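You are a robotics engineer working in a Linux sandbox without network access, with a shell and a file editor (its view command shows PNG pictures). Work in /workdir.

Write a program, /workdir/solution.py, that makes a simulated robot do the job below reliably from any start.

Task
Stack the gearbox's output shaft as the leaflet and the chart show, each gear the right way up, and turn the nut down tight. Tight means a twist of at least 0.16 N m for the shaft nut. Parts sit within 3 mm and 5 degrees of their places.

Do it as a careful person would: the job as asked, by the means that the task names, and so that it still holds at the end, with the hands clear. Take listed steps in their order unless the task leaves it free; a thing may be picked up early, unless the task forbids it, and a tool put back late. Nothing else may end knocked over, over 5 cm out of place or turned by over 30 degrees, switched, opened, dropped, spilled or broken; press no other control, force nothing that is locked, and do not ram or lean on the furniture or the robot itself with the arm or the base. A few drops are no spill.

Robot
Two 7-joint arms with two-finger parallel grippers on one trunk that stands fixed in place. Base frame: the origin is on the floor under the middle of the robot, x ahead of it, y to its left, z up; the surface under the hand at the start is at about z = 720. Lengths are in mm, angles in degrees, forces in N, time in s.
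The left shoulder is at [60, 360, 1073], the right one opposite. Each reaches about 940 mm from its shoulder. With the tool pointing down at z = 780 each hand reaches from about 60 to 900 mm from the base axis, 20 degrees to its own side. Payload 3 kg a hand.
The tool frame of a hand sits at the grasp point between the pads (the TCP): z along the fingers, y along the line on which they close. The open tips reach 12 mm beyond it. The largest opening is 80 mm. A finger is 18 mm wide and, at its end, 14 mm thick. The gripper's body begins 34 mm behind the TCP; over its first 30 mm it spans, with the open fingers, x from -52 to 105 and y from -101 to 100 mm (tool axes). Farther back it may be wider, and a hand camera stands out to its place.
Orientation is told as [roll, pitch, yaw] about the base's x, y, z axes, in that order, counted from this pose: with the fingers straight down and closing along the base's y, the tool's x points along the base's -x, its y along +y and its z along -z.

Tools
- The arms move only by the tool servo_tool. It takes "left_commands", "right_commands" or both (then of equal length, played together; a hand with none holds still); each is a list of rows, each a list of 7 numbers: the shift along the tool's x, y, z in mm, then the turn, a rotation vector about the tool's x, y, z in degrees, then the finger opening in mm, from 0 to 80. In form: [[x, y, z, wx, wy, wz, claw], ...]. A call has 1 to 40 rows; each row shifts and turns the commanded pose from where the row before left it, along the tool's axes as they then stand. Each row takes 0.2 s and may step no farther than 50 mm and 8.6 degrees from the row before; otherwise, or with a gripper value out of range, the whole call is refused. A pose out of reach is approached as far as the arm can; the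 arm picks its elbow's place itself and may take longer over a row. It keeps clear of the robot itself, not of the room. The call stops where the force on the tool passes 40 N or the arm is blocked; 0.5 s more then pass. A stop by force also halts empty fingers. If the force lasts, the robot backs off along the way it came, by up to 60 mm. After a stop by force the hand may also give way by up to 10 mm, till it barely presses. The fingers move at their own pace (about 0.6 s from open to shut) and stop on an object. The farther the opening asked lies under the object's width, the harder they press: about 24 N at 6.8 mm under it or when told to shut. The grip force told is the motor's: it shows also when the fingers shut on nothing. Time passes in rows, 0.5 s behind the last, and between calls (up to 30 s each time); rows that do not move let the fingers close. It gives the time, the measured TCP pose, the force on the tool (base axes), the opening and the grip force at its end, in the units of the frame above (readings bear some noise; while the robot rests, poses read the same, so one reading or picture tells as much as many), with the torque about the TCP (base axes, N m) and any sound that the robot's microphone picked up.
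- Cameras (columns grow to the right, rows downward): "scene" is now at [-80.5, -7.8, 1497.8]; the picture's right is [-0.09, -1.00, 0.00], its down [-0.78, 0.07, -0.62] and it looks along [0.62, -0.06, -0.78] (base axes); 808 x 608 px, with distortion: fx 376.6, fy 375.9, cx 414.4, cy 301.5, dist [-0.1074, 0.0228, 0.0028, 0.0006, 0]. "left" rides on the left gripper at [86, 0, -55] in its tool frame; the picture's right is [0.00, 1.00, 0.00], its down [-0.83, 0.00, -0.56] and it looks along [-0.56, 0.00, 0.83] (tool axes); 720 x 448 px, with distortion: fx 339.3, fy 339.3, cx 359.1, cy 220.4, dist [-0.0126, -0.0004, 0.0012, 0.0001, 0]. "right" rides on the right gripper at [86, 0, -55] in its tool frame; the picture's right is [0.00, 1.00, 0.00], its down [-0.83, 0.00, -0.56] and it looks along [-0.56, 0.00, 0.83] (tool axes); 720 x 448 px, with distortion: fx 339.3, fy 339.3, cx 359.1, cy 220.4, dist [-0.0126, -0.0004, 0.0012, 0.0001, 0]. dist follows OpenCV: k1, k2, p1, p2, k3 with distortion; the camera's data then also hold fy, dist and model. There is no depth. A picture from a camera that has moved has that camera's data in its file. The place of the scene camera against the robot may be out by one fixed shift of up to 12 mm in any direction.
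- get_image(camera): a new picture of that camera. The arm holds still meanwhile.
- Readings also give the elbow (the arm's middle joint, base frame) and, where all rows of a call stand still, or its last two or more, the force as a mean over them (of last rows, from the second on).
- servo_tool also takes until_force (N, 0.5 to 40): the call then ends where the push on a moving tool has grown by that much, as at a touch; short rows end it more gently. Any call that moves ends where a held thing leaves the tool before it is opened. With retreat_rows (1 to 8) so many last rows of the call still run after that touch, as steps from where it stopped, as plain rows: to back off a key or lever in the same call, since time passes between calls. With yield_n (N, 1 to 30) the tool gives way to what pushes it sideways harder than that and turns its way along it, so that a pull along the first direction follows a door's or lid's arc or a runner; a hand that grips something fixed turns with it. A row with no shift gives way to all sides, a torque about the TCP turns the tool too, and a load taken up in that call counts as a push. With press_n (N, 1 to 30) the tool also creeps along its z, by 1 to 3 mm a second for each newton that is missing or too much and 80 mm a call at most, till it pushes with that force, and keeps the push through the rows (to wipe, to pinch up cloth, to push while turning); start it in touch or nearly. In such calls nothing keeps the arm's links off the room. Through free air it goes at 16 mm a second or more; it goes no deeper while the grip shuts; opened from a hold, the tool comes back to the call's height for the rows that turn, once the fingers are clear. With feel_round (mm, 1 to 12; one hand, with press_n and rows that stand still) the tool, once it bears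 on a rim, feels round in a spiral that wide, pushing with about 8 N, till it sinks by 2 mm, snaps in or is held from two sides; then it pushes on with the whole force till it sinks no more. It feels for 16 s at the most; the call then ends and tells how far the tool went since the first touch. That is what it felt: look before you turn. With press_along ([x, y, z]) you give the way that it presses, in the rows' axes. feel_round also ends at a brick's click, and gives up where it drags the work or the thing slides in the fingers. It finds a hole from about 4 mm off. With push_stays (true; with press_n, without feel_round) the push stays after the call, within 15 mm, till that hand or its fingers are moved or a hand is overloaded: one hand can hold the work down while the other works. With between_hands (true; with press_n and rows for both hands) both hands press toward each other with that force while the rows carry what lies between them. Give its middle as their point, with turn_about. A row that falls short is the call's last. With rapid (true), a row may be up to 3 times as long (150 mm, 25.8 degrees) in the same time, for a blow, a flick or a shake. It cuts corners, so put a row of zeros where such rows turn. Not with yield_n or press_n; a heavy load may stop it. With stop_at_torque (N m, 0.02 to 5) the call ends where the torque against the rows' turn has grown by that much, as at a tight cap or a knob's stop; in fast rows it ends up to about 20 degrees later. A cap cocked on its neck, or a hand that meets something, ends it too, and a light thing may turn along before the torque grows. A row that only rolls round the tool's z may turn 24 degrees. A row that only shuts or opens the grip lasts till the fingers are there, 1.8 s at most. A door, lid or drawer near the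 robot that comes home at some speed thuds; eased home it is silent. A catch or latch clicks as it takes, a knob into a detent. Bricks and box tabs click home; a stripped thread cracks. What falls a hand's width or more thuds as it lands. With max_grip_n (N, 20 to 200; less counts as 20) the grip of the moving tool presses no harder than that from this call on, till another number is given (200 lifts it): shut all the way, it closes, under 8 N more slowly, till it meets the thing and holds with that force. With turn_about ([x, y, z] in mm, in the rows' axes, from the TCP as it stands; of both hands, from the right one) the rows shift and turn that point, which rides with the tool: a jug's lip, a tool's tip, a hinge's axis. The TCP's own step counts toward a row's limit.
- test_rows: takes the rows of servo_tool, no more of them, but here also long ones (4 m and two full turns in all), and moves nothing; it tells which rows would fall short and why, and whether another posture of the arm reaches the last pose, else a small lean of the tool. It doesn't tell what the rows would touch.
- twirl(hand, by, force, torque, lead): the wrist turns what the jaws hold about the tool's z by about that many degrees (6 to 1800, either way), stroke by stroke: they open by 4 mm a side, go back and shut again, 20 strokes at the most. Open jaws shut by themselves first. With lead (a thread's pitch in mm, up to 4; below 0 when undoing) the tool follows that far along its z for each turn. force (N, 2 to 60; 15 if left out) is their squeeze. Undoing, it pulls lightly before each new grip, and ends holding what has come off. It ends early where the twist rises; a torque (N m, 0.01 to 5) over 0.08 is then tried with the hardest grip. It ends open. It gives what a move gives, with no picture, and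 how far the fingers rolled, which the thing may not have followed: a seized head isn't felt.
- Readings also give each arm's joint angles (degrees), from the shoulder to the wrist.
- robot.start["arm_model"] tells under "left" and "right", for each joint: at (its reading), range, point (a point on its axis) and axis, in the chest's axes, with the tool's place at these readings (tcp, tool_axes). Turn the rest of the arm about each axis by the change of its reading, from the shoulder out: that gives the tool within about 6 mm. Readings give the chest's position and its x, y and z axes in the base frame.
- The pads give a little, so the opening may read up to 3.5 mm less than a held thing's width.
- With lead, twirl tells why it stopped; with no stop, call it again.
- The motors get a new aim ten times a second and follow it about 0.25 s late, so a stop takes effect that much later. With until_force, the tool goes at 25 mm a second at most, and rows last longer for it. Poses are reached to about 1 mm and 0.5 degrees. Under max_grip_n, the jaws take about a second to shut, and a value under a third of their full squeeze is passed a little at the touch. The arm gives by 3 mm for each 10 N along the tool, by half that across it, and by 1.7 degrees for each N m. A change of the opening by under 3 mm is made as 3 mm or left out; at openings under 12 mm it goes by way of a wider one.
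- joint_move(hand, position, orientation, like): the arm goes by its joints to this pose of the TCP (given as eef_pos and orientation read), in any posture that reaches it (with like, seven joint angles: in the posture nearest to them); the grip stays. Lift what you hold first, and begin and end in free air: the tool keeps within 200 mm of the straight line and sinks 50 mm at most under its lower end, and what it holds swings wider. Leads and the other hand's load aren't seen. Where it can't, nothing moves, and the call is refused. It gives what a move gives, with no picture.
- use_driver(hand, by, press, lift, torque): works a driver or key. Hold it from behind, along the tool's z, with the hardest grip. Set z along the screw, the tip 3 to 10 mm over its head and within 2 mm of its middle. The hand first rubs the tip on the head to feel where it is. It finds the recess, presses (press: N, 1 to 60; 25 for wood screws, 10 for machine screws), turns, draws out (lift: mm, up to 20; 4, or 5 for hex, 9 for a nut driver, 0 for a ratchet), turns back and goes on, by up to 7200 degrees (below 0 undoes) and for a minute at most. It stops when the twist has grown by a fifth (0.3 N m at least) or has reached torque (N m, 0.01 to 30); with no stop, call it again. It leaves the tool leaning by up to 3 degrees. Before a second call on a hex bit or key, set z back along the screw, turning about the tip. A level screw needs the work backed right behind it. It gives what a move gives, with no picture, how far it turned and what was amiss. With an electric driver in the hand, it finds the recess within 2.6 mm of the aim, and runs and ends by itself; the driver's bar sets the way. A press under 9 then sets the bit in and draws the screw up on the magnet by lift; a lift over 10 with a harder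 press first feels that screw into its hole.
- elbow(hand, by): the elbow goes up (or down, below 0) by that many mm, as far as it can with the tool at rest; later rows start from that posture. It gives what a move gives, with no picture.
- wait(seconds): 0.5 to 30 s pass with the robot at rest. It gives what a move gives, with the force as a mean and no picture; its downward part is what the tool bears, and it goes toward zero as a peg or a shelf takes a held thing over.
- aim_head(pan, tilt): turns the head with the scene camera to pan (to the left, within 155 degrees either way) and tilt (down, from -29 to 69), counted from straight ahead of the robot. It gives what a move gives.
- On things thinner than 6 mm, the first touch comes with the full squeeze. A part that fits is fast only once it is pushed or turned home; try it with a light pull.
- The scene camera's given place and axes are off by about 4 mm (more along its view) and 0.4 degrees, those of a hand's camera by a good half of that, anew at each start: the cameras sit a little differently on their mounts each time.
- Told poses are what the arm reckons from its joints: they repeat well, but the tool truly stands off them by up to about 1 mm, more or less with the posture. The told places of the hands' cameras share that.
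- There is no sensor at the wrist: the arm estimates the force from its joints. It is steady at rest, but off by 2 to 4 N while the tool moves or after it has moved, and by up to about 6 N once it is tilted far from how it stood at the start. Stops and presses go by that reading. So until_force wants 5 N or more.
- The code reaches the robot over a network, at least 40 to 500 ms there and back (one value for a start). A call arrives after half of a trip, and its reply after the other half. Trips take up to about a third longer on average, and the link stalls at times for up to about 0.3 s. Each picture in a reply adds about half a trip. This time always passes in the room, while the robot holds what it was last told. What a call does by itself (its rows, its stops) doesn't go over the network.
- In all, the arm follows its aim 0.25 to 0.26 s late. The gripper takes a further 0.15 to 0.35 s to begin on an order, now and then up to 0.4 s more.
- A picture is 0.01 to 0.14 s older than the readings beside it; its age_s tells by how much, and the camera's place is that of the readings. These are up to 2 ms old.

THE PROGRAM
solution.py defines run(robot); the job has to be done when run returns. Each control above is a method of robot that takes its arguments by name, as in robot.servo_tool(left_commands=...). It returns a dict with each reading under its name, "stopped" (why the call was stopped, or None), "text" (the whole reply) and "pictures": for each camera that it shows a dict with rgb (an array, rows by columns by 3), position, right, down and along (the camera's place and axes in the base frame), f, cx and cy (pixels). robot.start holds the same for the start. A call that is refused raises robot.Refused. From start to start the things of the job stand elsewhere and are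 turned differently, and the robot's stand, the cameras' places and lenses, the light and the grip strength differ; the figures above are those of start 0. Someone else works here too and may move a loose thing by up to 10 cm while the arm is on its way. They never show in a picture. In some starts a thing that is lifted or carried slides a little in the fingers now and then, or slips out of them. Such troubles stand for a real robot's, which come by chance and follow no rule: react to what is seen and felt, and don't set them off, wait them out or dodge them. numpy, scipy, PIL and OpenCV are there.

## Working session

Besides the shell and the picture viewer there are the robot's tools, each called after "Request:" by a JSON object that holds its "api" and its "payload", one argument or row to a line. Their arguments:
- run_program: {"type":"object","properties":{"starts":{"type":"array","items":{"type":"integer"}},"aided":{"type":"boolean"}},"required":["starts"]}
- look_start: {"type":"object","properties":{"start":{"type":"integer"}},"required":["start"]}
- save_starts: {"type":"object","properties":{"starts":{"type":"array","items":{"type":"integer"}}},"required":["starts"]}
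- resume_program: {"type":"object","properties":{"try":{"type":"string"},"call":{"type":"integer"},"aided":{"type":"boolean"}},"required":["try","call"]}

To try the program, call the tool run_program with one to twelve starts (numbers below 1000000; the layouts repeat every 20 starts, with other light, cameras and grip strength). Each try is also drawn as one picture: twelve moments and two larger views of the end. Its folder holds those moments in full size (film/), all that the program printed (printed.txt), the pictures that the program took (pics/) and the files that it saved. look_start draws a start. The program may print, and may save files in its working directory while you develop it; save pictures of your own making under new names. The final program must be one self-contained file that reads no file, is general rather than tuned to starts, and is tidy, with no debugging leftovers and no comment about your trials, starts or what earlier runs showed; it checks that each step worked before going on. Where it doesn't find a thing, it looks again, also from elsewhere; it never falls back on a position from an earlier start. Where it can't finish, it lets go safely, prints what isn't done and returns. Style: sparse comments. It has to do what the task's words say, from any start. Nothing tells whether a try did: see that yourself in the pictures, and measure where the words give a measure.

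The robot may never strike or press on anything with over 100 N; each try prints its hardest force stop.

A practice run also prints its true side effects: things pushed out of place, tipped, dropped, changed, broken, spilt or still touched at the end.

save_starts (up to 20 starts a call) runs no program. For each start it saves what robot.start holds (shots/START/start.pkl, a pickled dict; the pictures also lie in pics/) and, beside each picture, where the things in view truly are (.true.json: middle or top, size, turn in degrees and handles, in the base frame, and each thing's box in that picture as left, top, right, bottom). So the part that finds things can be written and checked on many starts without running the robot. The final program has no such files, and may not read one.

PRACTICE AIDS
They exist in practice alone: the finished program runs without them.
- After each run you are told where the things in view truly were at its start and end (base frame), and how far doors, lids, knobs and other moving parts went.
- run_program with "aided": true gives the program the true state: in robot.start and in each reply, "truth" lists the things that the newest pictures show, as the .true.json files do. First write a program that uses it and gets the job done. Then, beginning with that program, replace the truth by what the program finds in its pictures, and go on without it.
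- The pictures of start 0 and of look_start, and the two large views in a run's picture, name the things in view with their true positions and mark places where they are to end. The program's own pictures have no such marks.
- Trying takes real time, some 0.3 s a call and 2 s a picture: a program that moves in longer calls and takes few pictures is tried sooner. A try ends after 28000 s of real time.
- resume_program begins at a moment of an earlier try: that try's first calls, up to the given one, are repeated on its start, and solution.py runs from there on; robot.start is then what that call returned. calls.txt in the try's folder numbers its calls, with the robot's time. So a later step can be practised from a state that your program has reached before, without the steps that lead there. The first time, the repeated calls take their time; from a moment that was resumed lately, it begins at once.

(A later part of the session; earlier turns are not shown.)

```bash
cd /workdir && cat src/e_arm.py
```

```text
def box(*sides):
    """Points on the surface of a box, about 13 mm apart."""
    points = np.stack(np.meshgrid(*[np.linspace(a, b, int((b - a) / 13) + 2) for a, b in sides]), -1).reshape(-1, 3)
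    return points[np.isclose(points[:, :, None], sides).any((1, 2))]


def fingers(opening):
    return np.array([(x, s * (opening / 2 + y), z) for s in (-1, 1) for x in (-9, 0, 9)
                     for y, z in ((0, 12), (7, 12), (15, 12), (0, -6), (18, -6), (27, -22))])


BODY = np.concatenate([box((-26, 26), (-102, 102), (-108, -34)), box((-52, -26), (-16, 16), (-85, -45)),
                       box((77, 111), (-24, 24), (-85, -50)), box((26, 77), (-14, 14), (-105, -70)),
                       box((-70, -25), (25, 70), (-150, -108)),
                       [(46 * np.cos(a), 46 * np.sin(a), z) for a in np.arange(0, 6.3, 0.25) for z in (-110, -137, -165)]])
SPHERE = unit(box((-32, 32), (-32, 32), (-32, 32)))
CRUISE, CARRY = TIP + 88, TIP + 58


class Relief:
    """The heights of all that stands on the table."""
    STEP, CORNER, MARGINS = 2., np.array([60., -850.]), ((3, 1.5), (8, 5), (18, 14))

    def __init__(self, stands):
        self.grid = level_grid(self.CORNER + [520, 850], (520, 850), self.STEP, 0)[..., :2]
        beyond = self.grid[..., 0] - np.interp(self.grid[..., 1], *stands)
        self.height = (TABLE + np.clip(2.15 * beyond, 0, 275)).astype(np.float32)

    def add(self, centre, top, covers):
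        i, j = ((centre[:2] - self.CORNER) / self.STEP).astype(int)
        window = np.s_[max(i - 45, 0):max(i + 46, 0), max(j - 45, 0):max(j + 46, 0)]
        self.height[window] = np.maximum(self.height[window], top * covers(self.grid[window] - centre[:2]))

    def add_disc(self, centre, radius, top):
        self.add(centre, top, lambda d: np.linalg.norm(d, axis=2) < radius)

    def add_block(self, centre, half, top, yaw=0.):
        self.add(centre, top, lambda d: (abs(d @ turn([0, 0, yaw])[:2, :2]) < half).all(2))

    def cap(self, centre, radius, top):
        """What a fallen part lies on is no higher than the part's underside."""
        near = np.linalg.norm(self.grid - centre[:2], axis=2) < radius
        self.height[near & (self.height > top) & (self.height < top + 12)] = max(top, TABLE)

    def room(self, points, sideways_only=False):
        """For each set of points, how many of the margins it keeps."""
        cell = np.rint((points[..., :2] - self.CORNER) / self.STEP).astype(int)
        i, j = np.moveaxis(np.clip(cell, 0, np.array(self.height.shape) - 1), -1, 0)
        kept = 0
        for beside, above in self.MARGINS:
            n = 2 * int(np.ceil(beside / self.STEP)) + 1
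            grown = cv2.dilate(self.height, cv2.getStructuringElement(cv2.MORPH_ELLIPSE, (n, n)))
            kept = kept + (points[..., 2] > grown[i, j] + (0 if sideways_only else above)).all(-1)
        return kept


Plan = namedtuple('Plan', 'cost arm p R q')
NO_PLAN = Plan(np.inf, None, None, None, None)
Hold = namedtuple('Hold', 'name foot axis width')  # in the tool's frame


class Arm:
    def __init__(self, job, hand):
        self.job, self.robot, self.hand = job, job.robot, hand
        start = self.robot.start
        self.kin = Kinematics(start['arm_model'][hand], np.array(start['chest position']), SIDE[hand])
        self.aim = p, R = self.pose
        told = View(start['pictures'][hand])
        self.eye, self.lens_axes = R.T @ (told.eye - p), Rot.from_matrix(told.axes @ R).as_matrix()
        self.claw, self.parked = 80., False
        self.table = np.median(told.rgb, (0, 1))
        self.shaft = self.posture = self.hold = None

    def read(self, name):
        return np.array(self.job.reply[f'{self.hand}_{name}'], float)

    @property
    def pose(self):
        return self.read('eef_pos'), attitude(*self.read('orientation')[::-1])

    def view(self):
        p, R = self.pose
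        view = View(self.robot.get_image(camera=self.hand)['pictures'][self.hand], p + R @ self.eye, self.lens_axes @ R.T)
        half = self.read('opening') / 2
        pad = [(x, y, z) for x in (2 if self.claw == 0 else -10, 9.5) for y, z in ((0.5, 11.5), (15, 11.5), (18, -8), (0.5, -8))]
        shank = [(x, y, z) for x in (-11, 11) for y, z in ((4, -8), (16, 6), (48, -38), (6, -38))]
        for corners in (pad, shank):
            for s in (-1, 1):
                view.mask(p + ((np.array(corners) + [0, half, 0]) * [1, s, 1]) @ R.T)
        grid = level_grid(self.job.centre, (190, 520), 8, TABLE)
        if view.sees(grid).sum() > 200:
            self.table = np.median(view.colours(grid)[view.sees(grid)], 0)
        view.table = self.table
        return view

    def play(self, rows, **options):
        for i in range(0, len(rows), 40):
            self.job.reply = self.robot.servo_tool(**{f'{self.hand}_commands': rows[i:i + 40]}, **options)
            if self.job.reply['stopped']:
                log('stop', self.job.reply['stopped'][:75], self.pose[0] - at(self.job.centre, TABLE), self.read('force'))
                self.aim = self.pose
                return self.job.reply['stopped']
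        return None

    def line(self, p, R=None, step=45., **options):
        """A straight move. With a stop asked for in the options it tells whether it was stopped."""
        start, now = self.aim
        R = now if R is None else R
        spin = np.degrees(Rot.from_matrix(now.T @ R).as_rotvec())
        n = int(max(np.linalg.norm(p - start) / step, np.linalg.norm(spin) / 8)) + 1
        rows = [[*((now @ turn(spin * i / n)).T @ (p - start) / n).tolist(), *(spin / n).tolist(), float(self.claw)]
                for i in range(n)]
        self.aim = p, R
        stop = self.play(rows, **options)
        if stop and not options:
            raise Trouble(stop)
        if not options and np.linalg.norm(self.pose[0] - p) > 6:
            self.aim = self.pose
            raise Trouble(f'the {self.hand} arm fell short')
        return bool(stop)

    def rise(self, z, **options):
        return self.line(at(self.aim[0], z), **options)

    def grip(self, opening):
        self.claw, self.hold = float(min(opening, 80)), None
        self.play([[0, 0, 0, 0, 0, 0, self.claw]])

    def take(self, thing):
        (p, R), width = self.pose, thing.handle[1]
        self.grip(0)
        self.hold = Hold(thing.name, R.T @ (thing.foot - p), R.T @ thing.axis, width)
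        log('grip', self.read('opening'), self.read('grasp_force'), self.read('force'), self.hold.foot, self.read('joint angles').round())
        self.check_hold()

    def check_hold(self):
        if abs(self.read('opening') - self.hold.width + 0.5) > 4:
            raise Trouble(f'the {self.hold.name} is not in the fingers')

    def held(self):
        p, R = self.pose
        return Loose(self.hold.name, p + R @ self.hold.foot, R @ self.hold.axis)

    def swing(self, p, R, like):
        """A move through free air into the posture next to like, by a higher way if the shaft is in between."""
        ends = (*self.aim, self.read('joint angles')), (p, R, like)
        for lift in (0, 60, 120, 180):
            start, q = (self.kin.inverse(point + lift * UP, Q, seed)[0][0] for point, Q, seed in ends)
            x, y, z = (np.concatenate(self.hull(np.linspace(start, q, 40), 80), 1) - at(self.job.centre, TIP)).T
            if not ((np.hypot(x, y) < 55) & (z < 30)).any():
                break
        else:
            raise Trouble(f'the shaft is in the way of the {self.hand} arm')
        self.parked = False
        if lift:
            log('LIFT', lift, start.round(), q.round())
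            self.line(self.aim[0] + lift * UP)
        self.job.reply = self.robot.joint_move(hand=self.hand, position=(p + lift * UP).tolist(), like=q.tolist(),
                                               orientation=Rot.from_matrix(R @ DOWN).as_euler('xyz', degrees=True).tolist())
        self.aim = p + lift * UP, R
        if self.job.reply['stopped'] or np.linalg.norm(self.pose[0] - self.aim[0]) > 6:
            self.aim = self.pose
            raise Trouble(self.job.reply['stopped'] or f'the {self.hand} arm fell short')
        if lift:
            self.line(p)

    def hull(self, q, opening):
        """For each posture, points on the fingers, on the gripper's body and on the arm."""
        (p, R, _, _), (centres, radii) = self.kin.forward(q), self.kin.balls(q)
        tips, body = (p[:, None] + local @ R.transpose(0, 2, 1) for local in (fingers(opening), BODY))
        return tips, body, (centres[:, :, None] + radii[:, None, None] * SPHERE).reshape(len(q), -1, 3)

    def park(self):
        if not self.parked:
            p = np.array([400., SIDE[self.hand] * 500, CRUISE + 40])
            self.swing(p, DOWN, self.kin.upright(p))
            self.parked = True

    def stand_over_shaft(self):
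        self.swing(at(self.shaft, CRUISE), DOWN, self.posture)
        self.grip(80)
        self.rise(TIP + 20, step=20)

    def settle(self, point, target):
        """The joints come to rest in small steps: tries poses close by till this point of the tool is on target."""
        (p, R), misses = self.aim, []
        for i in range(16):
            now, Q = self.pose
            misses.append(now - self.aim[0])
            if gap(now + Q @ point, target) < 0.22 + 0.02 * i:
                break
            Q = turn([0, 0, self.job.rng.uniform(-2, 2)]) @ R
            self.line(at(target - Q @ point - np.sum(misses, 0) / (len(misses) + 0.5), p[2] + self.job.rng.uniform(0, 2)), Q)

    def plan_from_above(self, relief, p, R, cost, opening):
        yaws = np.degrees(np.arctan2(-R[:, 0, 1], R[:, 1, 1]))
        seeds = np.array([self.kin.upright(point, yaw) for point, yaw in zip(p, yaws)])
        return min((self.plan(relief, p, R, cost + abs(yaws) / 120 + abs(elbow) / 40, opening, seeds + [-elbow, 0, elbow, 0, 0, 0, 0])
                    for elbow in (0, -30, 30)), key=lambda plan: plan.cost)

    def plan_sideways(self, relief, p, R):
        p, R = np.repeat(p, 400 // len(p), 0), np.repeat(R, 400 // len(p), 0)
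        spread = self.job.rng.uniform(-1, 1, (len(p), 7)) * [40, 20, 40, 20, 150, 50, 130]
        seeds = self.kin.inverse(p, R, self.posture + [0, 25, 0, 0, 0, 20, -45] + spread)[0]
        return self.plan(relief, p, R, np.linalg.norm(seeds - self.posture, axis=1) / 100, 80, seeds)

    def plan(self, relief, p, R, cost, opening, seeds):
        """The cheapest of these tool poses that the arm reaches and that leaves room all round."""
        q, reached, agility = self.kin.inverse(p, R, seeds)
        high, clear, _ = self.kin.inverse(p * [1, 1, 0] + CRUISE * UP, R, q, 20)
        cost = cost + np.maximum(abs(high - q).max(1) - 50, 0) / 10
        p, R, cost, q, agility = (a[reached & clear] for a in (p, R, cost, q, agility))
        if not len(q):
            return NO_PLAN
        tips, body, limb = self.hull(q, opening)
        spare = np.minimum(q - self.kin.limits[:, 0], self.kin.limits[:, 1] - q).min(1)
        cost = (cost + np.array([np.inf, 1.5, 0.3, 0])[relief.room(tips, True)]
                + np.array([np.inf, 5, 1, 0])[relief.room(body)] + np.array([np.inf, 9, 2, 0])[relief.room(limb)]
                + 0.2 * np.maximum(20 - spare, 0) + 40 * np.maximum(0.2 - agility, 0))
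        # Each setback favours another side.
        best = (cost + R[:, :, 0] @ turn([0, 0, 140 * self.job.setbacks])[0] * self.job.setbacks).argmin()
        return Plan(cost[best], self, p[best], R[best], q[best])
```

```bash
cd /workdir && sed -n 1,330p src/f_job.py
```

```text
class Job:
    def __init__(self, robot):
        self.robot, self.reply = robot, robot.start
        self.rng = np.random.default_rng(0)
        self.arms = [Arm(self, hand) for hand in HANDS]
        self.centre = self.stands = self.first_views = None
        self.loose, self.boards = [], []
        self.misses = []  # where the current part could not be picked up
        self.done = self.setbacks = 0
        self.lost_over_shaft = False
        self.upset = False  # something may have fallen or been knocked
        self.threader = None  # the arm that has put the current part onto the shaft

    def give_way(self, arm):
        for other in self.arms:
            if other is not arm:
                other.park()

    # Finding things

    def find_shaft(self):
        self.centre = find_plate(View(self.robot.start['pictures']['scene']))
        for pan, tilt in ((0, 50), (20, 45), (-20, 45)):
            if self.centre is not None:
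                return
            self.give_way(None)
            self.reply = self.robot.aim_head(pan=pan, tilt=tilt)
            self.centre = find_plate(View(self.robot.get_image(camera='scene')['pictures']['scene']))
        if self.centre is None:
            raise Trouble('the shaft was not found')

    def calibrate(self, arm):
        """Views of the bare shaft give the camera's place on the hand, and the shaft's place for this arm."""
        self.give_way(arm)
        arm.swing(at(self.centre, CRUISE), DOWN, arm.kin.upright(self.centre))
        arm.posture = arm.read('joint angles')
        view = arm.view()
        found = max((fit(view, SHAFT, at(self.centre + [x, y], SHOULDER), [9, 9, 3, 0.5, 0.5])
                     for x in (-16, 0, 16) for y in (-16, 0, 16)), key=lambda f: f.score)
        top, shots = found.foot + SHAFT.height * found.axis, []
        for yaw, z in ((0, 25), (50, 25), (-50, 25), (0, 10), (0, -8)):
            if found.score < 0.2:
                raise Trouble('the shaft was not seen clearly')
            arm.line(at(top, TIP + z), attitude(yaw))
            p, R = arm.pose
            found = fit(arm.view(), SHAFT, top - SHAFT.height * UP, [4, 4, 4, 0.8, 0.8], passes=3)
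            shots.append((p, R, R.T @ (found.foot + 140 * found.axis - p) - arm.eye, R.T @ found.axis))
        p, R, ray, lean = map(np.array, zip(*shots))
        level = Rot.from_rotvec(np.cross(lean, R[:, 2]).mean(0)).as_matrix()
        marks = p + np.einsum('nij,nj->ni', R, arm.eye + ray @ level.T)
        rise = SHOULDER + 140 - marks[:, 2].mean()
        terms = np.concatenate([np.c_[-Q[:2, :2], np.eye(2)] for Q in R])
        shift = np.r_[np.linalg.lstsq(terms, marks[:, :2].ravel(), rcond=None)[0][:2], -rise]
        arm.eye, arm.lens_axes = arm.eye + shift, arm.lens_axes @ level.T
        marks += R @ shift
        arm.shaft = marks[[0, 3, 4]].mean(0) - 140 * UP
        log('cal', arm.hand, shift, np.degrees(Rot.from_matrix(level).as_rotvec()), arm.shaft, (marks - arm.shaft - 140 * UP).round(2).tolist(), found.score)
        self.centre = arm.shaft[:2]
        arm.rise(CRUISE)

    def overlook(self, arm, y):
        eye = np.array([max(self.centre[0] - 150, 340), y, TABLE + 380])
        slant = np.degrees(np.arctan2(self.centre[0] + np.array([-230, 230]) - eye[0], 380)).mean()
        R = attitude(0, 32 - slant)
        p = eye - R @ arm.eye
        self.give_way(arm)
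        if arm.claw < 80:
            arm.grip(80)
        arm.swing(p, R, arm.kin.upright(p))
        view = arm.view()
        for name, seat in STACK[:self.done]:
            shape = PARTS[name].shape
            view.mask(np.concatenate([circle(arm.shaft + (seat + z) * UP, r + 2) for r, z in shape.outer]))
        return view

    def sweep(self, arm, shift=0):
        return [self.overlook(arm, self.centre[1] + SIDE[arm.hand] * (y + shift)) for y in (110, 270, 430)]

    def before_stands(self, spots):
        return [spot for spot in spots if spot[0] < np.interp(spot[1], *self.stands)]

    def take_stock(self, views):
        """Matches the parts that are still to come to what stands on the table."""
        names = [name for name, _ in STACK[self.done:]]
        spots = [spot for spot in self.before_stands(round_spots(views, self.centre, (260, 680), 34))
                 if (abs(spot - self.centre) > [40, 55]).any()]
        rated = [rate_spot(views, spot) for spot in spots[:len(names) + 6]]
        merits = np.array([[r[name][0] for r in rated] for name in names]).reshape(len(names), -1)
        self.loose = []
        for i, j in zip(*linear_sum_assignment(-merits)):
            if merits[i, j] > 2:
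                place = rated[j][names[i]][1]
                self.loose.append(describe(best_views(views, place)[0], names[i], place))
        self.boards = self.boards or [thing for thing in self.loose if thing.ribs is not None]
        log('stock', len(self.loose), len(names), merits.max(1).round(1))

    def missing(self, name):
        return sum(n == name for n, _ in STACK[self.done:]) > sum(thing.name == name for thing in self.loose)

    def search(self, name):
        """Looks the table over again, also for a part that has fallen and lies any way up."""
        views = [view for arm in self.arms for view in self.sweep(arm)]
        self.take_stock(views)
        if self.missing(name) and self.lost_over_shaft:
            arm = self.arms[-1]
            arm.stand_over_shaft()
            found = self.locate(arm.view(), arm.shaft)[0]
            arm.rise(CRUISE)
            if found and found.score > 0.215:
                self.threader = arm
                return
        if self.misses:
            self.loose = [thing for thing in self.loose if thing.name != name or gap(thing.middle, self.misses[-1]) > 10]
        if self.missing(name):
            self.find_fallen(views, name)
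        if self.missing(name):
            self.take_stock([view for arm in self.arms for view in self.sweep(arm, self.rng.choice([-60, 60]))])

    def find_fallen(self, views, name):
        best, found = 1.5, []
        for *spot, heat in self.before_stands(changed_spots(self.first_views, views, self.centre, self.loose, self.boards))[:5]:
            evidence, thing = recognise(best_views(views, spot)[0], name, np.array(spot), 24)
            merit = evidence * min(heat, 0.2) / 2 ** sum(gap(thing.middle, miss) < 20 for miss in self.misses)
            log('finds', round(evidence), heat, merit, thing.middle.round(), round(angle(thing.axis, UP)))
            if merit > best:
                best, found = merit, [thing]
        self.loose += found

    def relief(self, stacked, without=None):
        """The table with so many parts on the shaft; with None, the shaft is left out."""
        relief = Relief(self.stands)
        relief.add_block(self.centre, (50, 69), TABLE + 14)
        relief.add_block(self.centre, (25, 48), SHOULDER - 3)
        if stacked is not None:
            for r, z in SHAFT.outer:
                relief.add_disc(self.centre, r + 1, SHOULDER + z)
            for name, seat in STACK[:stacked]:
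                for r, z in PARTS[name].shape.outer:
                    relief.add_disc(self.centre, r + 2, SHOULDER + seat + z)
        for thing in self.loose:
            shape = thing.part.shape
            if not without or np.linalg.norm(thing.middle - without.middle) > 1:
                relief.add_disc(thing.middle, shape.radius + 2, thing.foot[2] - shape.lowest(-thing.axis))
        for thing in [] if without and without.ribs is not None else self.boards:
            relief.add_block(thing.foot, (55, 28), thing.foot[2], thing.ribs)
        if without and without.fallen:
            relief.cap(without.middle, without.part.shape.radius + 30, without.middle[2] - without.part.shape.height / 2)
        return relief

    # Picking up and setting down

    def plan_pick(self, thing, stacked):
        relief, plans = self.relief(stacked, thing), [NO_PLAN]
        ways = list(grasps(thing))
        for arm in self.arms:
            across = -SIDE[arm.hand] * thing.foot[1]
            if ways and across < 220:
                p, R, cost = map(np.array, zip(*ways))
                plans.append(arm.plan_from_above(relief, p, R, cost + across / 400, min(80, thing.handle[1] + 10)))
        return min(plans, key=lambda plan: plan.cost)

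    def inspect(self, view, thing):
        """The thing as it shows from close by."""
        if self.upset:
            evidence, seen = recognise(view, thing.name, thing.middle, 15)
            log('pose', evidence, seen.middle, seen.axis, seen.fallen, truly(self, thing))
            if seen.fallen and evidence > 15:
                alike = seen.part.under or seen.axis[2] > 0.35 or seen.axis @ thing.axis > 0
                return seen if alike else seen.flipped()
        rated = rate_spot([view], thing.middle[:2])
        log('look', [(n, round(rated[n][0], 1)) for n in sorted(rated, key=lambda n: -rated[n][0])[:2]], rated[thing.name][1] - thing.middle)
        merit, place = rated[thing.name]
        if merit < max(1.5, 0.9 * max(other for other, _ in rated.values())):
            raise Trouble(f'the {thing.name} is not where it was')
        return describe(view, thing.name, place)

    def look(self, thing, plan):
        """Brings a hand over the thing, and notes it as it shows from there."""
        cost, arm, p, R, q = plan
        log('plan', thing.name, thing.middle[:2] - self.centre, arm.hand, cost, Rot.from_matrix(R @ DOWN).as_euler('xyz', degrees=True).round(), q.round())
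        self.give_way(arm)
        arm.swing(at(p, CRUISE), R, q)
        arm.claw = min(80, thing.handle[1] + 10)
        arm.rise(max(TABLE + 90, p[2] + 55))
        seen = self.inspect(arm.view(), thing)
        self.loose = [seen] + [t for t in self.loose if np.linalg.norm(t.middle - thing.middle) > 1]
        return seen

    def approach(self, thing, plan):
        """Takes a close look, and plans anew where that calls for it."""
        for _ in range(4):
            cost, arm, p, R, q = plan
            if cost == np.inf:
                break
            seen = self.look(thing, plan)
            if angle(seen.axis, thing.axis) < 15 and (seen.ribs is None) == (thing.ribs is None):
                p, R = follow(p, R, thing, seen)
                if arm.plan(self.relief(self.done, seen), p[None], R[None], 0, arm.claw, q).cost < cost + 6:
                    return seen, arm, p, R
            arm.rise(CRUISE)
            thing, plan = seen, self.plan_pick(seen, self.done)
        raise Trouble(f'the {thing.name} is out of reach')

    def pick(self, thing, plan):
        thing, arm, p, R = self.approach(thing, plan)
        shape, out = thing.part.shape, unit(UP - R[2, 1] * R[:, 1])
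        arm.line(p + (shape.height + 18 - thing.handle[2] + shape.radius * np.hypot(*thing.axis[:2])) * out, R, step=25)
        if thing.fallen:
            seen = refit(arm.view(), thing)
            (p, R), thing = follow(p, R, thing, seen), seen
            log('refit', seen.middle, seen.axis)
        # A washer that doesn't lie across ribs is taken with the fingertips down on what it lies on.
        skim = shape.height < 5 and (p - thing.foot) @ thing.axis > 12
        arm.line(p + 2 * skim * out, R, step=5, until_force=12)
        if (arm.pose[0] - p) @ out > 4:
            raise Trouble(f'the fingers met something beside the {thing.name}')
        if skim:
            arm.line(p - 5 * out, step=1, until_force=5)
        arm.take(thing)
        self.loose, self.misses = self.loose[1:], []
        arm.line(p + 30 * out, step=15)
        arm.rise(CARRY)
        return arm

    def make_room(self, thing):
        """Looks closely at a thing that seems out of reach; if it is, moves a neighbour away."""
        plan = self.plan_pick(Loose(thing.name, at(thing.middle, TABLE + 35)), self.done)
        if plan.cost < np.inf:
            thing = self.look(thing, plan)
            plan.arm.rise(CRUISE)
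        for other in sorted(self.loose, key=lambda t: gap(t.middle, thing.middle))[:4]:
            plan = self.plan_pick(other, self.done)
            if plan.cost < np.inf and gap(other.middle, thing.middle) < 100:
                if other is not thing:
                    self.set_aside(self.pick(other, plan))
                return
        raise Trouble(f'the {thing.name} is out of reach')

    def fetch(self, name):
        for _ in range(4):
            things = sorted((t for t in self.loose if t.name == name), key=lambda t: (not t.fallen, gap(t.foot, self.centre)))
            if not things:
                raise Trouble(f'no {name} was found')
            for thing in things + [t.flipped() for t in things if abs(t.axis[2]) < 0.35 and not t.part.under]:
                plan = self.plan_pick(thing, self.done)
                self.misses.append(thing.middle)
                if plan.cost < np.inf:
                    return self.pick(thing, plan)
            self.make_room(things[0])
        raise Trouble(f'the {name} is out of reach')

    def set_aside(self, arm):
        """Sets the held part down flat where there is room all round."""
        name, foot, axis, width = arm.hold
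        relief, face = self.relief(self.done), 1 if axis[2] < 0.5 else -1
        x, y = np.moveaxis(relief.grid - self.centre, -1, 0)
        merit = np.minimum(cv2.distanceTransform((relief.height <= TABLE).astype(np.uint8), cv2.DIST_L2, 5) * relief.STEP, 80)
        merit -= 0.03 * np.hypot(x, y) + 0.3 * np.maximum(abs(relief.grid[..., 0] - 520) - 130, 0)
        merit[(abs(x) > 140) | (abs(y) > 450) | (np.hypot(x, y) < 175) | (SIDE[arm.hand] * relief.grid[..., 1] < -100)] = -1e3
        # The hand leans by 55 degrees at most; from there a part that was taken on edge tips flat by itself.
        lean = Rot.from_matrix(tipped(UP, face * DOWN @ axis)).as_rotvec(degrees=True)
        ways = []
        for _ in range(5):
            spot, cost = relief.grid[np.unravel_index(merit.argmax(), merit.shape)], -merit.max() / 4
            merit[np.linalg.norm(relief.grid - spot, axis=2) < 70] = -1e3
            for yaw, most in product(range(0, 360, 30), (55, 1)):
                R = turn([0, 0, yaw]) @ turn(lean / max(1, np.linalg.norm(lean) / most)) @ DOWN
                below = min((R @ foot)[2] + PARTS[name].shape.lowest(R @ axis), (fingers(width) @ R[2]).min())
                ways.append((at(spot - (R @ foot)[:2], TABLE + 3 - below), R, cost - most))
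        cost, _, p, R, q = arm.plan_from_above(relief, *map(np.array, zip(*ways)), min(80, width + 10))
        if cost == np.inf:
            raise Trouble(f'there is no room to set the {name} down')
        log('aside', name, p[:2] - self.centre, cost, lean.round(), q.round())
        arm.swing(at(p, CARRY), R, q)
        arm.line(p + 14 * UP, step=35)
        arm.line(p - 9 * UP, step=2, until_force=7)
        self.loose.append(Loose(name, at(arm.held().middle, TABLE - PARTS[name].shape.lowest(face * UP) * (face < 0)), face * UP))
        arm.grip(width + 10)
        arm.rise(CRUISE)

    def turn_over(self, giver):
        """Passes a part that is held upside down to the other hand, which takes it by its top."""
        taker = next(arm for arm in self.arms if arm is not giver)
        meet = np.array([450., 0., TIP + 200])
        for arm, apart in ((giver, 0), (taker, 180)):
            R = attitude(90 * SIDE[arm.hand], 90) @ turn([0, 0, 45])
            cost, _, p, R, q = arm.plan_sideways(self.relief(self.done), [meet - apart * R[:, 2]], [R])
            if cost == np.inf:
                raise Trouble('the hands cannot meet')
            log('meet', arm.hand, cost, q.round())
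            arm.swing(p, R, q)
        thing = giver.held()
        taker.claw = thing.part.width + 12
        taker.line(thing.foot + (thing.part.grip + 30) * thing.axis, step=25)
        giver.check_hold()
        thing = refit(taker.view(), thing)
        log('passed', thing.foot - giver.held().foot, thing.axis)
        p, R = thing.foot + thing.part.grip * thing.axis, tipped(-thing.axis, R[:, 2]) @ R
        taker.line(p + 14 * thing.axis, R, step=10)
        taker.line(p, step=2, until_force=7)
        taker.take(thing)
        giver.grip(giver.hold.width + 10)
        for arm in (giver, taker):
            arm.line(arm.aim[0] - 90 * arm.aim[1][:, 2], step=20)
        giver.park()
        return taker

    def bring(self, name):
        """Ends with the part held straight and the right way up."""
        for _ in range(4):
            arm = self.fetch(name)
            if angle(arm.hold.axis, UP) < 8:
                arm = self.turn_over(arm)
            if angle(arm.hold.axis, -UP) < 8:
                return arm
            self.set_aside(arm)
        raise Trouble(f'the {name} cannot be held straight')

    def clear_ahead(self):
        """Moves away the parts that the growing stack would put out of reach."""
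        waiting = sorted(self.loose, key=lambda t: gap(t.foot, self.centre))
        for step, (name, _) in enumerate(STACK):
            thing = next((t for t in waiting if t.name == name), None)
            waiting = [t for t in waiting if t is not thing]
            if thing and thing.ribs is None and gap(thing.foot, self.centre) < 170:
                now = self.plan_pick(thing, 0)
                if self.plan_pick(thing, step).cost > now.cost + 4:
                    self.set_aside(self.pick(thing, now))
```

```bash
cd /workdir && sed -n 331,580p src/f_job.py; cat dev/devtail.py
```

```text
    # Putting on

    def hidden(self, view, shaft):
        """A test for the points that the shaft and the top of the stack hide."""
        solids = [(SHAFT, 0)] + [(PARTS[name].shape, seat) for name, seat in STACK[:self.done][-3:]]
        return lambda points: np.any([shape.hides(points - shaft - (z - 0.7) * UP, view.eye - shaft - (z - 0.7) * UP)
                                      for shape, z in solids], 0)

    def measure_hold(self, arm, span, tilts):
        arm.check_hold()
        thing, view, (p, R) = arm.held(), arm.view(), arm.pose
        guesses = [turn(tilt * R[:, 1]) for tilt in tilts]
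        fits = [fit(view, thing.part.shape, p + Q @ (thing.foot - p), span, Q @ thing.axis, self.hidden(view, arm.shaft), 3)
                for Q in guesses]
        found = max(fits, key=lambda f: f.score - angle(f.axis, thing.axis) / 500)
        log('hold', R.T @ (found.foot - thing.foot), (R.T @ found.axis)[:2] * 57.3, np.array([f.score for f in fits]))
        arm.hold = arm.hold._replace(foot=R.T @ (found.foot - p), axis=R.T @ found.axis)

    def thread(self, arm, name, seat):
        """Lowers the held part over the shaft as far as the hand can go."""
        def pose(z):
            R = tipped(UP, DOWN @ arm.hold.axis) @ DOWN if angle(arm.hold.axis, -UP) > 1 else DOWN
            p = at(arm.shaft, z) - R @ arm.hold.foot
            return at(p, max(p[2], TIP - 29.5, SHOULDER + seat + 13.5)), R

        bore = PARTS[name].shape.bore
        end, step, force = {'nut': (SHAFT.height - 8, 1.5, 6), 'small bearing': (seat + 4, 3, 10)}.get(name, (seat + 1.5, 5, 10))
        arm.swing(at(arm.shaft, CARRY), DOWN, arm.posture)
        for attempt in range(4):
            arm.line(*pose(TIP + 14))
            self.measure_hold(arm, [5, 2, 6, 2, 6], (0, -11, 11, -22, 22))
            if angle(arm.hold.axis, -UP) > 12:
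                raise Trouble(f'the {name} hangs askew in the fingers')
            if bore < 12 or attempt:
                arm.line(*pose(TIP + 2))
                arm.settle(arm.hold.foot, arm.shaft + self.rng.normal(0, 0.3 * attempt, 3))
            else:
                arm.line(*pose(TIP + 5))
            touched = arm.line(*pose(SHOULDER + end), step=step, until_force=force)
            log('lowered', touched, arm.held().foot - arm.shaft, arm.read('force'))
            arm.check_hold()
            if arm.held().foot[2] < TIP - (3.5 if name == 'nut' else 6):
                self.threader = arm
                if not touched and bore > 15:
                    self.measure_hold(arm, [3, 1, 4, 1, 4], [0])
                    arm.settle(arm.hold.foot, arm.shaft)
                return
        raise Trouble(f'the {name} does not go over the shaft')

    def locate(self, view, shaft, leeway=4.5):
        """Where on the shaft the current part is, if at all, and whether that is its seat."""
        name, seat = STACK[self.done]
        shape, hidden, goal = PARTS[name].shape, self.hidden(view, shaft), shaft + seat * UP
        view = view.tuned(PARTS[name])
        play, tilt = min(shape.bore - 12, 7) if shape.bore > 16 else 2, 15 if shape.height < 14 else 8
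        fits = [fit(view, shape, shaft + z * UP, [play, play, 7, tilt, tilt], hidden=hidden)
                for z in np.arange(seat + 4, 186, 12)]
        home = fit(view, shape, goal, [1, 1, 2, 1, 1], hidden=hidden)
        found = max([f for f in fits if f.evidence > 0.25 * home.evidence] + [home],
                    key=lambda f: f.score * (1.4 if f.foot[2] > goal[2] + 40 else 1.07 if f is home else 1))
        if found.evidence < 12 or colour_shows_through(view, PARTS[name], found, hidden):
            log('absent', found)
            return None, False
        # The distance from the camera is known less well than the rest.
        off, ray = found.foot - goal + shape.height * (found.axis - UP), unit(view.eye - goal - shape.height * UP)
        log('scan', np.array([max(f.score for f in fits), home.score]), round(found.evidence), found.foot - goal, off @ ray, np.linalg.norm(np.cross(off, ray)), angle(found.axis, UP))
        return found, abs(off @ ray - 0.5) < leeway and np.linalg.norm(np.cross(off, ray)) < 2 and angle(found.axis, UP) < 4

    def push(self, arm, end):
        """Pushes straight down to end, or till the force is firm."""
        rest = arm.read('force')[2]
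        for _ in range(60):
            p, force = arm.pose[0], arm.read('force')[2] - rest
            if force > 30 or p[2] < end[2] - 3:
                break
            if arm.line(arm.aim[0] + at(0.5 * (end - p), -np.clip((33 - force) / 2.5, 1, 8)), step=3, until_force=40):
                break
        log('pushed', arm.pose[0] - end, arm.read('force'), near(self))
        arm.line(arm.pose[0] + 10 * UP, step=10)

    def come_sideways(self, z):
        """A plan to point a hand at the shaft from the side where it has most room down to height z."""
        R = np.array([attitude(yaw, 75) for yaw in range(0, 360, 10)])
        p = at(self.centre, z) - 8 * unit(R[:, :, 2] * [1, 1, 0])
        return min((arm.plan_sideways(self.relief(None), p, R) for arm in self.arms), key=lambda plan: plan.cost)

    def seat_sideways(self, name, seat):
        """Presses a tight part home, or brings a loose one that lies askew onto the shaft's axis."""
        part = PARTS[name]
        on_top, beside = part.shape.height + 11.8, max(part.grip, 14.5)
        cost, arm, _, R, q = self.come_sideways(SHOULDER + seat + (on_top if part.shape.bore < 16 else beside))
        if cost == np.inf:
            raise Trouble('the shaft cannot be reached from the side')
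        log('side', arm.hand, cost, Rot.from_matrix(R @ DOWN).as_euler('xyz', degrees=True).round(), q.round())
        back, shaft = -unit(R[:, 2] * [1, 1, 0]), arm.shaft
        self.give_way(arm)
        arm.swing(at(shaft, CRUISE + 50) + 60 * back, R, q)
        for attempt, shift in enumerate((0, -2, 2, -4, 4, None)):
            arm.claw = 80
            arm.line(at(shaft, max(TIP - 45, SHOULDER + seat + on_top + 20)) + 60 * back, step=30)
            view = arm.view()
            bare = fit(view, SHAFT, shaft, [4, 4, 3, 0.7, 0.7], hidden=lambda points: points[:, 2] < SHOULDER + seat + 50, passes=3)
            if seat < 100:
                shaft = bare.foot + 130 * (bare.axis - UP)
            found, seated = self.locate(view, shaft, 3)
            log('SIDE', name, seated, near(self))
            if seated and attempt or not found or shift is None:
                break
            if part.shape.bore < 16 or attempt in (2, 4):
                # A wedged part is pushed at its high side.
                high = 0 if part.seal else -0.5 * part.shape.radius * unit(found.axis * [1, 1, 0]) @ back
                end = at(shaft, SHOULDER + seat if part.seal else max(found.foot[2] - 10, SHOULDER + seat))
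                end += on_top * UP + (9.3 + shift + high) * back
                arm.rise(max(arm.aim[0][2], found.foot[2] + on_top + 11))
                arm.line(at(end, found.foot[2] + on_top + 11), step=20)
                arm.grip(2 * part.shape.bore + (8 if part.seal else 3))
                self.push(arm, end)
            else:
                middle = found.foot + part.shape.height / 2 * (found.axis - UP)
                arm.line(middle + 4 * back + (part.shape.height + 22) * UP, step=20)
                arm.line(middle + 4 * back + beside * UP, step=4, until_force=8)
                point = R.T @ (middle - arm.pose[0]) * [1, 0, 1]
                arm.grip(0)
                for _ in range(2):
                    p, Q = arm.pose
                    arm.line(arm.aim[0] + at(shaft - p - Q @ point, 1), step=1.5, until_force=15)
                log('nudged', arm.read('opening'), arm.read('force'), near(self))
                arm.grip(max(part.width, arm.read('opening')) + 10)
                arm.rise(arm.aim[0][2] + 25, step=15)
        arm.line(at(shaft, CRUISE + 50) + 60 * back)
        arm.park()
        if not seated:
            raise Trouble(f'the {name} does not go home')

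    def nut_height(self, arm):
        view = arm.view()
        fits = [fit(view, PARTS['nut'].shape, at(arm.shaft, TIP - z), [0.5, 0.5, 4, 2, 2], hidden=self.hidden(view, arm.shaft))
                for z in (2, 8, 14)]
        foot = max(fits, key=lambda f: f.score).foot
        ray = view.eye - foot
        return foot[2] - ray[2] * (foot - arm.shaft)[:2] @ ray[:2] / (ray[:2] @ ray[:2])

    def tighten(self, arm, seat):
        """Turns the nut down till it sits on its washer and a fresh grip turns it no further."""
        for _ in range(14):
            if not arm.hold:
                height = self.nut_height(arm)
                for _ in range(2):
                    arm.aim = arm.pose
                    arm.line(at(arm.shaft, height + 17), DOWN, step=5, until_force=8)
            self.reply = self.robot.twirl(hand=arm.hand, by=600, lead=1.5, torque=TORQUE)
            arm.aim, arm.claw, arm.hold = arm.pose, float(arm.read('opening')), None
            log('twirl', self.reply['stopped'], self.reply['fingers rolled'], self.reply['strokes'], arm.pose[0] - arm.shaft, arm.read('orientation'), self.nut_height(arm) - SHOULDER - seat)
            if 'torque' in (self.reply['stopped'] or '') and self.reply['fingers rolled'] < 65:
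                if self.nut_height(arm) < SHOULDER + seat + 3:
                    return
                self.reply = self.robot.twirl(hand=arm.hand, by=-240, lead=-1.5, force=60)
                arm.aim = arm.pose
                arm.grip(42)
        raise Trouble('the nut does not get tight')

    def add(self, name, seat):
        if self.threader:
            self.give_way(self.threader)
            self.threader.stand_over_shaft()
        else:
            self.thread(self.bring(name), name, seat)
        arm = self.threader
        if name == 'nut':
            self.tighten(arm, seat)
            arm.rise(CRUISE)
            return
        arm.grip(80)
        if name == 'small bearing':
            arm.line(at(arm.shaft, TIP + 14), DOWN)
            arm.grip(26)
            self.push(arm, arm.shaft + (seat + PARTS[name].shape.height + 12) * UP)
            arm.grip(80)
        seated = self.locate(arm.view(), arm.shaft)[1]
        log('SEAT', name, seated, near(self))
        arm.rise(CRUISE)
        if not seated:
            self.seat_sideways(name, seat)

    # Recovering

    def withdraw(self, arm):
        """Brings the hand up into free air, empty."""
        arm.aim = p, R = arm.pose
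        lost = arm.hold and arm.read('opening') < arm.hold.width - 4.5
        if lost:
            self.lost_over_shaft = gap(p, self.centre) < 45
        if lost or not arm.hold or self.threader or p[2] < TABLE + 60:
            arm.grip(arm.read('opening') + 8)
        if p[2] < CRUISE - 10:
            if R[2, 2] > -0.5:
                arm.line(p + 10 * UP - max(60 - gap(p, self.centre), 0) * unit(R[:, 2] * [1, 1, 0]), step=15)
            arm.rise(CRUISE, step=25)
        if arm.hold:
            self.give_way(arm)
            self.set_aside(arm)

    def back_off(self):
        for _, arm in product(range(3), sorted(self.arms, key=lambda arm: bool(arm.hold))):
            try:
                self.withdraw(arm)
            except (Trouble, self.robot.Refused) as trouble:
                print(f'While backing off: {trouble}.')

    def persist(self, step, *arguments):
        """Tries a step till it works, with the hands emptied and raised after each setback."""
        for self.setbacks in range(8):
            try:
                return step(*arguments)
            except (Trouble, self.robot.Refused) as trouble:
                log('TROUBLE', trouble)
                self.upset, reason = True, str(trouble)
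                self.back_off()
        raise Trouble(reason)

    def prepare(self):
        self.find_shaft()
        views = []
        for arm in self.arms:
            self.calibrate(arm)
            views += self.sweep(arm)
        self.first_views, self.stands = views, stand_foot(views, self.centre)
        self.take_stock(views)

    def next_part(self, name, seat):
        if not self.threader and (self.setbacks or self.missing(name)):
            self.search(name)
        if not self.threader and not self.done and self.setbacks < 3:
            self.clear_ahead()
        self.add(name, seat)
        self.done, self.threader, self.lost_over_shaft, self.misses = self.done + 1, None, False, []


def run(robot):
    job = Job(robot)
    try:
        job.persist(job.prepare)
        for name, seat in STACK:
            job.persist(job.next_part, name, seat)
        job.persist(job.give_way, None)
    except Trouble as trouble:
        print(f'Stopped: {trouble}. Not done:', ', '.join(name for name, _ in STACK[job.done:]) or 'parking the arms')


# ---- development aids
import pickle, time, traceback
np.set_printoptions(suppress=True, linewidth=220, precision=2)
DEV = {'job': None, 'n': 0, 'truth': {}}
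def log(*a):
    j = DEV['job']
    s = ' '.join(f'{x:.2f}' if isinstance(x, (float, np.floating)) else str(x) for x in a).replace('np.float64', '')
    with open('log.txt', 'a') as f: f.write(f"[{j.reply['time']:.0f} v{DEV['n']}] {s}\n")
    if a[0] in ('TROUBLE',) and 'inject' not in s: print(f"{j.reply['time']:.0f} step {j.done}", s[8:75])
def near(j):
    ts = [t for t in j.reply.get('truth') or [] if gap(t['centre'], j.centre) < 25]
    return [(t['name'][:10], (np.array(t['centre'][:2]) - j.centre).round().tolist(), t['centre'][2] - t['size'][2] / 2 - SHOULDER, t['tilt']) for t in sorted(ts, key=lambda t: -t['centre'][2])[:2]]
TN = {'large ball bearing': 'large bearing', 'brass synchro ring': 'brass ring', 'synchro hub': 'hub', 'shift sleeve': 'sleeve', 'spacer ring': 'spacer', 'small ball bearing': 'small bearing', 'shaft nut': 'nut'}
def truly(j, thing):
    ts = [t for t in DEV['truth'] or [] if TN.get(t['name'], t['name']) == thing.name]
    return [('true', t['centre'], t['tilt']) for t in sorted(ts, key=lambda t: gap(t['centre'], thing.foot))[:1]]
_init, _view = Job.__init__, Arm.view
def _i(self, robot):
    DEV['job'] = self; _init(self, robot)
    get = robot.get_image
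    def g(**k):
        r = get(**k); DEV['truth'] = r.get('truth'); return r
    robot.get_image = g
def _v(self, *a, **k):
    v = _view(self, *a, **k); DEV['n'] += 1
    tag = traceback.extract_stack()[-2].name
    lens = dict(v.lens); lens['rgb'] = cv2.imencode('.png', lens['rgb'])[1]
    pickle.dump(dict(lens=lens, eye=v.eye, axes=v.axes, free=np.packbits(v.free), table=v.table, pose=self.pose, shaft=self.shaft, done=self.job.done, hand=self.hand,
                     hold=self.hold and tuple(self.hold), truth=self.job.reply.get('truth'), seen=DEV['truth'], centre=self.job.centre), open(f"v{DEV['n']:03d}_{self.job.done:02d}_{tag}.pkl", 'wb'))
    return v
Job.__init__, Arm.view = _i, _v
```

```bash
cd /workdir && dev/lg 020 42 | awk -F'[][ ]' '$2>1400' | head -70
```

```text
[1405 v179] stop stopped in row 11 (right hand): the force on the tool changed by as much as [-0.33 0.63 203.2] [0.2 1.6 0.4]
[1405 v179] lowered True [-0.39 0.4 161.55] [0.2 1.6 0.4]
[1415 v179] pushed [-0.13 -0.37 -0.49] [-9.6 -10.3 30.7] [(small ball, [-0.0, 0.0], 151.0, 0), (fourth gea, [-0.0, 0.0], 131.0, 0)]
[1417 v180] colour 1.00
[1417 v180] scan [0.52 0.53] 238 [-0.64 0.39 0.47] 0.77 0.43 0.20
[1417 v180] SEAT small bearing True [(small ball, [-0.0, 0.0], 151.0, 0), (fourth gea, [-0.0, 0.0], 131.0, 0)]
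[1419 v180] plan nut washer [121.79 -133.93] right 0.53 [0. 0. 89.] [23. 56. 0. 82. -0. 42. -66.]
[1424 v181] pose 122.16 [717.62 -82.75 734.5] [0. 0. 1.] False [(true, [718.0, -83.0, 734.0], 0)]
[1424 v181] look [(nut washer, (11.6)), (spacer, (2.8))] [0.59 1.43 0.]
[1430 v181] grip 34.8 34.2 [0. 0.3 1.7] [0.62 0.09 7.9] [21. 56. 2. 82. -2. 42. -65.]
[1438 v182] hold [-0.2 -0.31 0.92] [0.45 -0.01] [0.44 0.43 0.37 0.21 0.17]
[1441 v182] lowered False [-0.05 0.29 169.49] [0.4 0.3 1.2]
[1442 v183] colour 0.00
[1442 v183] scan [0.48 0.5] 107 [-1.62 0.34 0.99] 1.83 0.37 1.26
[1442 v183] SEAT nut washer True [(nut washer, [-0.0, 0.0], 164.5, 0), (small ball, [-0.0, 0.0], 151.0, 0)]
[1444 v183] plan nut [-90.01 -447.75] right -0.91 [0. 0. 10.] [-5. 28. 0. 143. 0. 8. -15.]
[1448 v184] pose 65.41 [504.18 -400.61 726.5] [0. 0. 1.] False []
[1448 v184] look [(nut, (6.1)), (large bearing, (0.0))] [-1.05 -2.46 0.]
[1454 v184] grip 26.3 34.3 [0.1 -0.6 1.9] [-0.09 -1.1 16.1] [-1. 28. -2. 144. 9. 8. 4.]
[1472 v184] DROP nut edge
[1472 v184] TROUBLE injected
[1500 v190] stock 0 1 [1.8]
[1500 v190] ODD []
[1500 v190] finds 28 0.69 5.68 [546. 55. 738.] 76
[1500 v190] finds 61 0.30 12.15 [614. -357. 731.] 178
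[1500 v190] finds 0 0.06 -0.00 [478. 86. 748.] 85
[1500 v190] finds 2 0.06 0.13 [638. 100. 737.] 48
[1500 v190] finds 0 0.06 -0.00 [597. 262. 747.] 72
[1500 v190] plan nut [18.88 -407.05] right 0.16 [-1. -2. -90.] [1. 36. -1. 122. -2. 22. 93.]
[1512 v191] pose 43.02 [616.02 -355.77 727.14] [-0.01 -0.05 -1.] True []
[1515 v192] refit [616.05 -355.78 727.09] [-0. -0.01 -1.]
[1518 v192] grip 26.3 34.0 [0.2 0.3 1.7] [-0.24 -0.62 5.11] [1. 37. -0. 122. -2. 21. 92.]
[1518 v192] TROUBLE the nut is not in the fingers
[1549 v198] stock 1 1 [2.]
[1549 v198] ODD []
[1549 v198] finds 34 0.68 6.72 [547. 63. 737.] 85
[1549 v198] finds 61 0.31 6.13 [613. -357. 731.] 173
[1549 v198] finds 0 0.06 -0.00 [482. 86. 745.] 99
[1549 v198] finds 0 0.06 0.01 [643. 109. 738.] 69
[1549 v198] finds 0 0.06 -0.00 [564. 244. 740.] 106
[1549 v198] TROUBLE the nut is out of reach
[1582 v204] stock 0 1 [2.]
[1582 v204] ODD []
[1582 v204] finds 27 0.69 2.68 [543. 60. 750.] 75
[1582 v204] finds 57 0.31 5.71 [613. -357. 731.] 178
[1582 v204] finds 0 0.06 -0.00 [493. 88. 743.] 82
[1582 v204] finds 0 0.06 0.01 [644. 97. 738.] 62
[1582 v204] finds 0 0.05 -0.00 [597. 266. 746.] 113
[1582 v204] plan nut [17.75 -406.67] right -0.11 [-2. 1. -45.] [0. 36. -0. 122. -0. 24. 45.]
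[1594 v205] pose 52.66 [614.26 -355.57 728.54] [0.01 -0.02 -1.] True []
[1596 v206] refit [615.08 -356.34 726.86] [0.02 -0.02 -1.]
[1599 v206] grip 29.2 34.6 [0.5 0.7 0.3] [-0.07 0.2 5.05] [2. 37. -2. 123. -0. 19. 46.]
[1602 v206] meet right 1.35 [35. -10. -10. 143. 107. 71. 89.]
[1607 v206] meet left 1.10 [22. -18. -25. 150. 83. 86. 2.]
[1612 v206] TROUBLE the nut is not in the fingers
[1641 v212] stock 0 1 [0.]
[1641 v212] ODD []
[1641 v212] finds 33 0.69 6.55 [546. 53. 738.] 79
[1641 v212] finds 44 0.21 8.85 [606. -437. 753.] 80
[1641 v212] finds 0 0.06 -0.00 [567. -319. 750.] 99
[1641 v212] finds 0 0.06 -0.00 [488. 91. 738.] 79
[1641 v212] finds 0 0.06 0.00 [645. 98. 738.] 63
[1641 v212] plan nut [10.34 -486.22] right 12.63 [7. 54. 62.] [11. 53. -6. 91. -33. 80. -34.]
[1652 v213] pose 32.30 [616.71 -440.48 736.57] [0.59 0.81 -0.] True []
[1656 v213] plan nut [21.49 -490.15] right 15.89 [-6. -0. -126.] [9. 41. -16. 115. 26. 33. 100.]
[1662 v214] pose 79.79 [617.55 -438.92 736.55] [0.6 0.8 -0.01] True []
[1665 v215] refit [618.42 -437.99 736.7] [0.61 0.79 0.02]
[1669 v215] grip 29.6 33.6 [0.7 -0.2 1.3] [-14.4 0.05 0.52] [10. 41. -17. 115. 29. 33. 99.]
[1672 v215] aside nut [-36.41 -173.53] -71.44 [0. 90. 0.] [67. 45. -32. 122. -88. 30. -21.]
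[1683 v215] stop stopped in row 10 (right hand): the force on the tool changed by as much as [-36.23 -173.17 25.1] [2.6 -1.8 5.4]
```

```bash
cd /workdir && for s in 42 30 27 55; do echo == $s; W=170 dev/lg 020 $s 'LIFT|TROUBLE' | grep -v inject | head -14; done; dev/lg 020 30 | awk -F'[][ ]' '$2>455 && $2<520'
```

```text
== 42
[717 v96] LIFT 60 [-3. 20. 16. 101. 44. 78. 56.] [73. 1. -24. 126. -31. 40. 72.]
[1346 v171] TROUBLE stopped in row 3 (right hand): the held thing left the tool; the commanded pose is now the measured one
[1518 v192] TROUBLE the nut is not in the fingers
[1549 v198] TROUBLE the nut is out of reach
[1612 v206] TROUBLE the nut is not in the fingers
== 30
[67 v19] TROUBLE the large bearing is not in the fingers
[498 v71] TROUBLE it found no way there; nothing moved
[1273 v163] TROUBLE the fourth gear is out of reach
[1312 v170] TROUBLE the fourth gear is out of reach
[1350 v177] TROUBLE the fourth gear is out of reach
[1390 v184] TROUBLE the fourth gear is out of reach
[1429 v191] TROUBLE the fourth gear is out of reach
[1470 v198] TROUBLE the fourth gear is out of reach
[1511 v205] TROUBLE the fourth gear is out of reach
== 27
[654 v72] TROUBLE stopped in row 1 (left hand): the held thing left the tool; the commanded pose is now the measured one
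[716 v79] TROUBLE stopped in row 5 (left hand): the held thing left the tool; the commanded pose is now the measured one
[1080 v114] TROUBLE the needle bearing is out of reach
[1133 v121] TROUBLE the needle bearing is out of reach
[1197 v133] TROUBLE no needle bearing was found
[1264 v145] TROUBLE no needle bearing was found
[1328 v157] TROUBLE no needle bearing was found
[1394 v169] TROUBLE no needle bearing was found
[1458 v181] TROUBLE no needle bearing was found
== 55
[1039 v117] TROUBLE stopped (left hand): the held thing left the tool; the commanded pose is now the measured one
[461 v69] stock 12 14 [4.3 12. 12.7 12.1 12. 17.8 17.4 13. 12.9 9.8 9.4 14.7 5.7 6.8]
[461 v69] ODD [(first gear, [771.0, -224.0, 737.0], 173), (nut washer, [847.0, -212.0, 730.0], 19)]
[461 v69] finds 148 0.62 29.64 [767. -225. 743.] 174
[461 v69] finds 116 0.60 23.22 [766. -225. 753.] 129
[461 v69] finds 67 0.50 13.41 [622. 55. 778.] 101
[461 v69] finds 41 0.12 4.70 [669. -538. 739.] 169
[461 v69] finds -3 0.05 -0.15 [654. -225. 761.] 84
[461 v69] plan first gear [121.51 -224.38] right 1.51 [1. 6. -165.] [9. 53. -0. 87. -1. 33. -186.]
[486 v70] pose 95.21 [772.54 -223.56 739.85] [0.12 -0.02 -0.99] True [(true, [771.0, -224.0, 737.0], 173)]
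[492 v71] refit [774.65 -223.75 741.86] [0.13 -0.04 -0.99]
[495 v71] grip 24.8 31.9 [-3.9 0.4 1.2] [-0.42 -28.3 -2.11] [11. 54. -2. 85. -3. 34. -183.]
[498 v71] meet right 1.38 [33. -10. -8. 143. 107. 71. 89.]
[498 v71] TROUBLE it found no way there; nothing moved
[501 v71] aside first gear [25.08 -214.64] -72.78 [0. -0. 0.] [13. 43. -0. 107. -0. 30. 73.]
[513 v71] stop stopped in row 11 (right hand): the force on the tool changed by as much as [25.38 -214.65 30.9] [-1.9 -0.1 -3.6]
```

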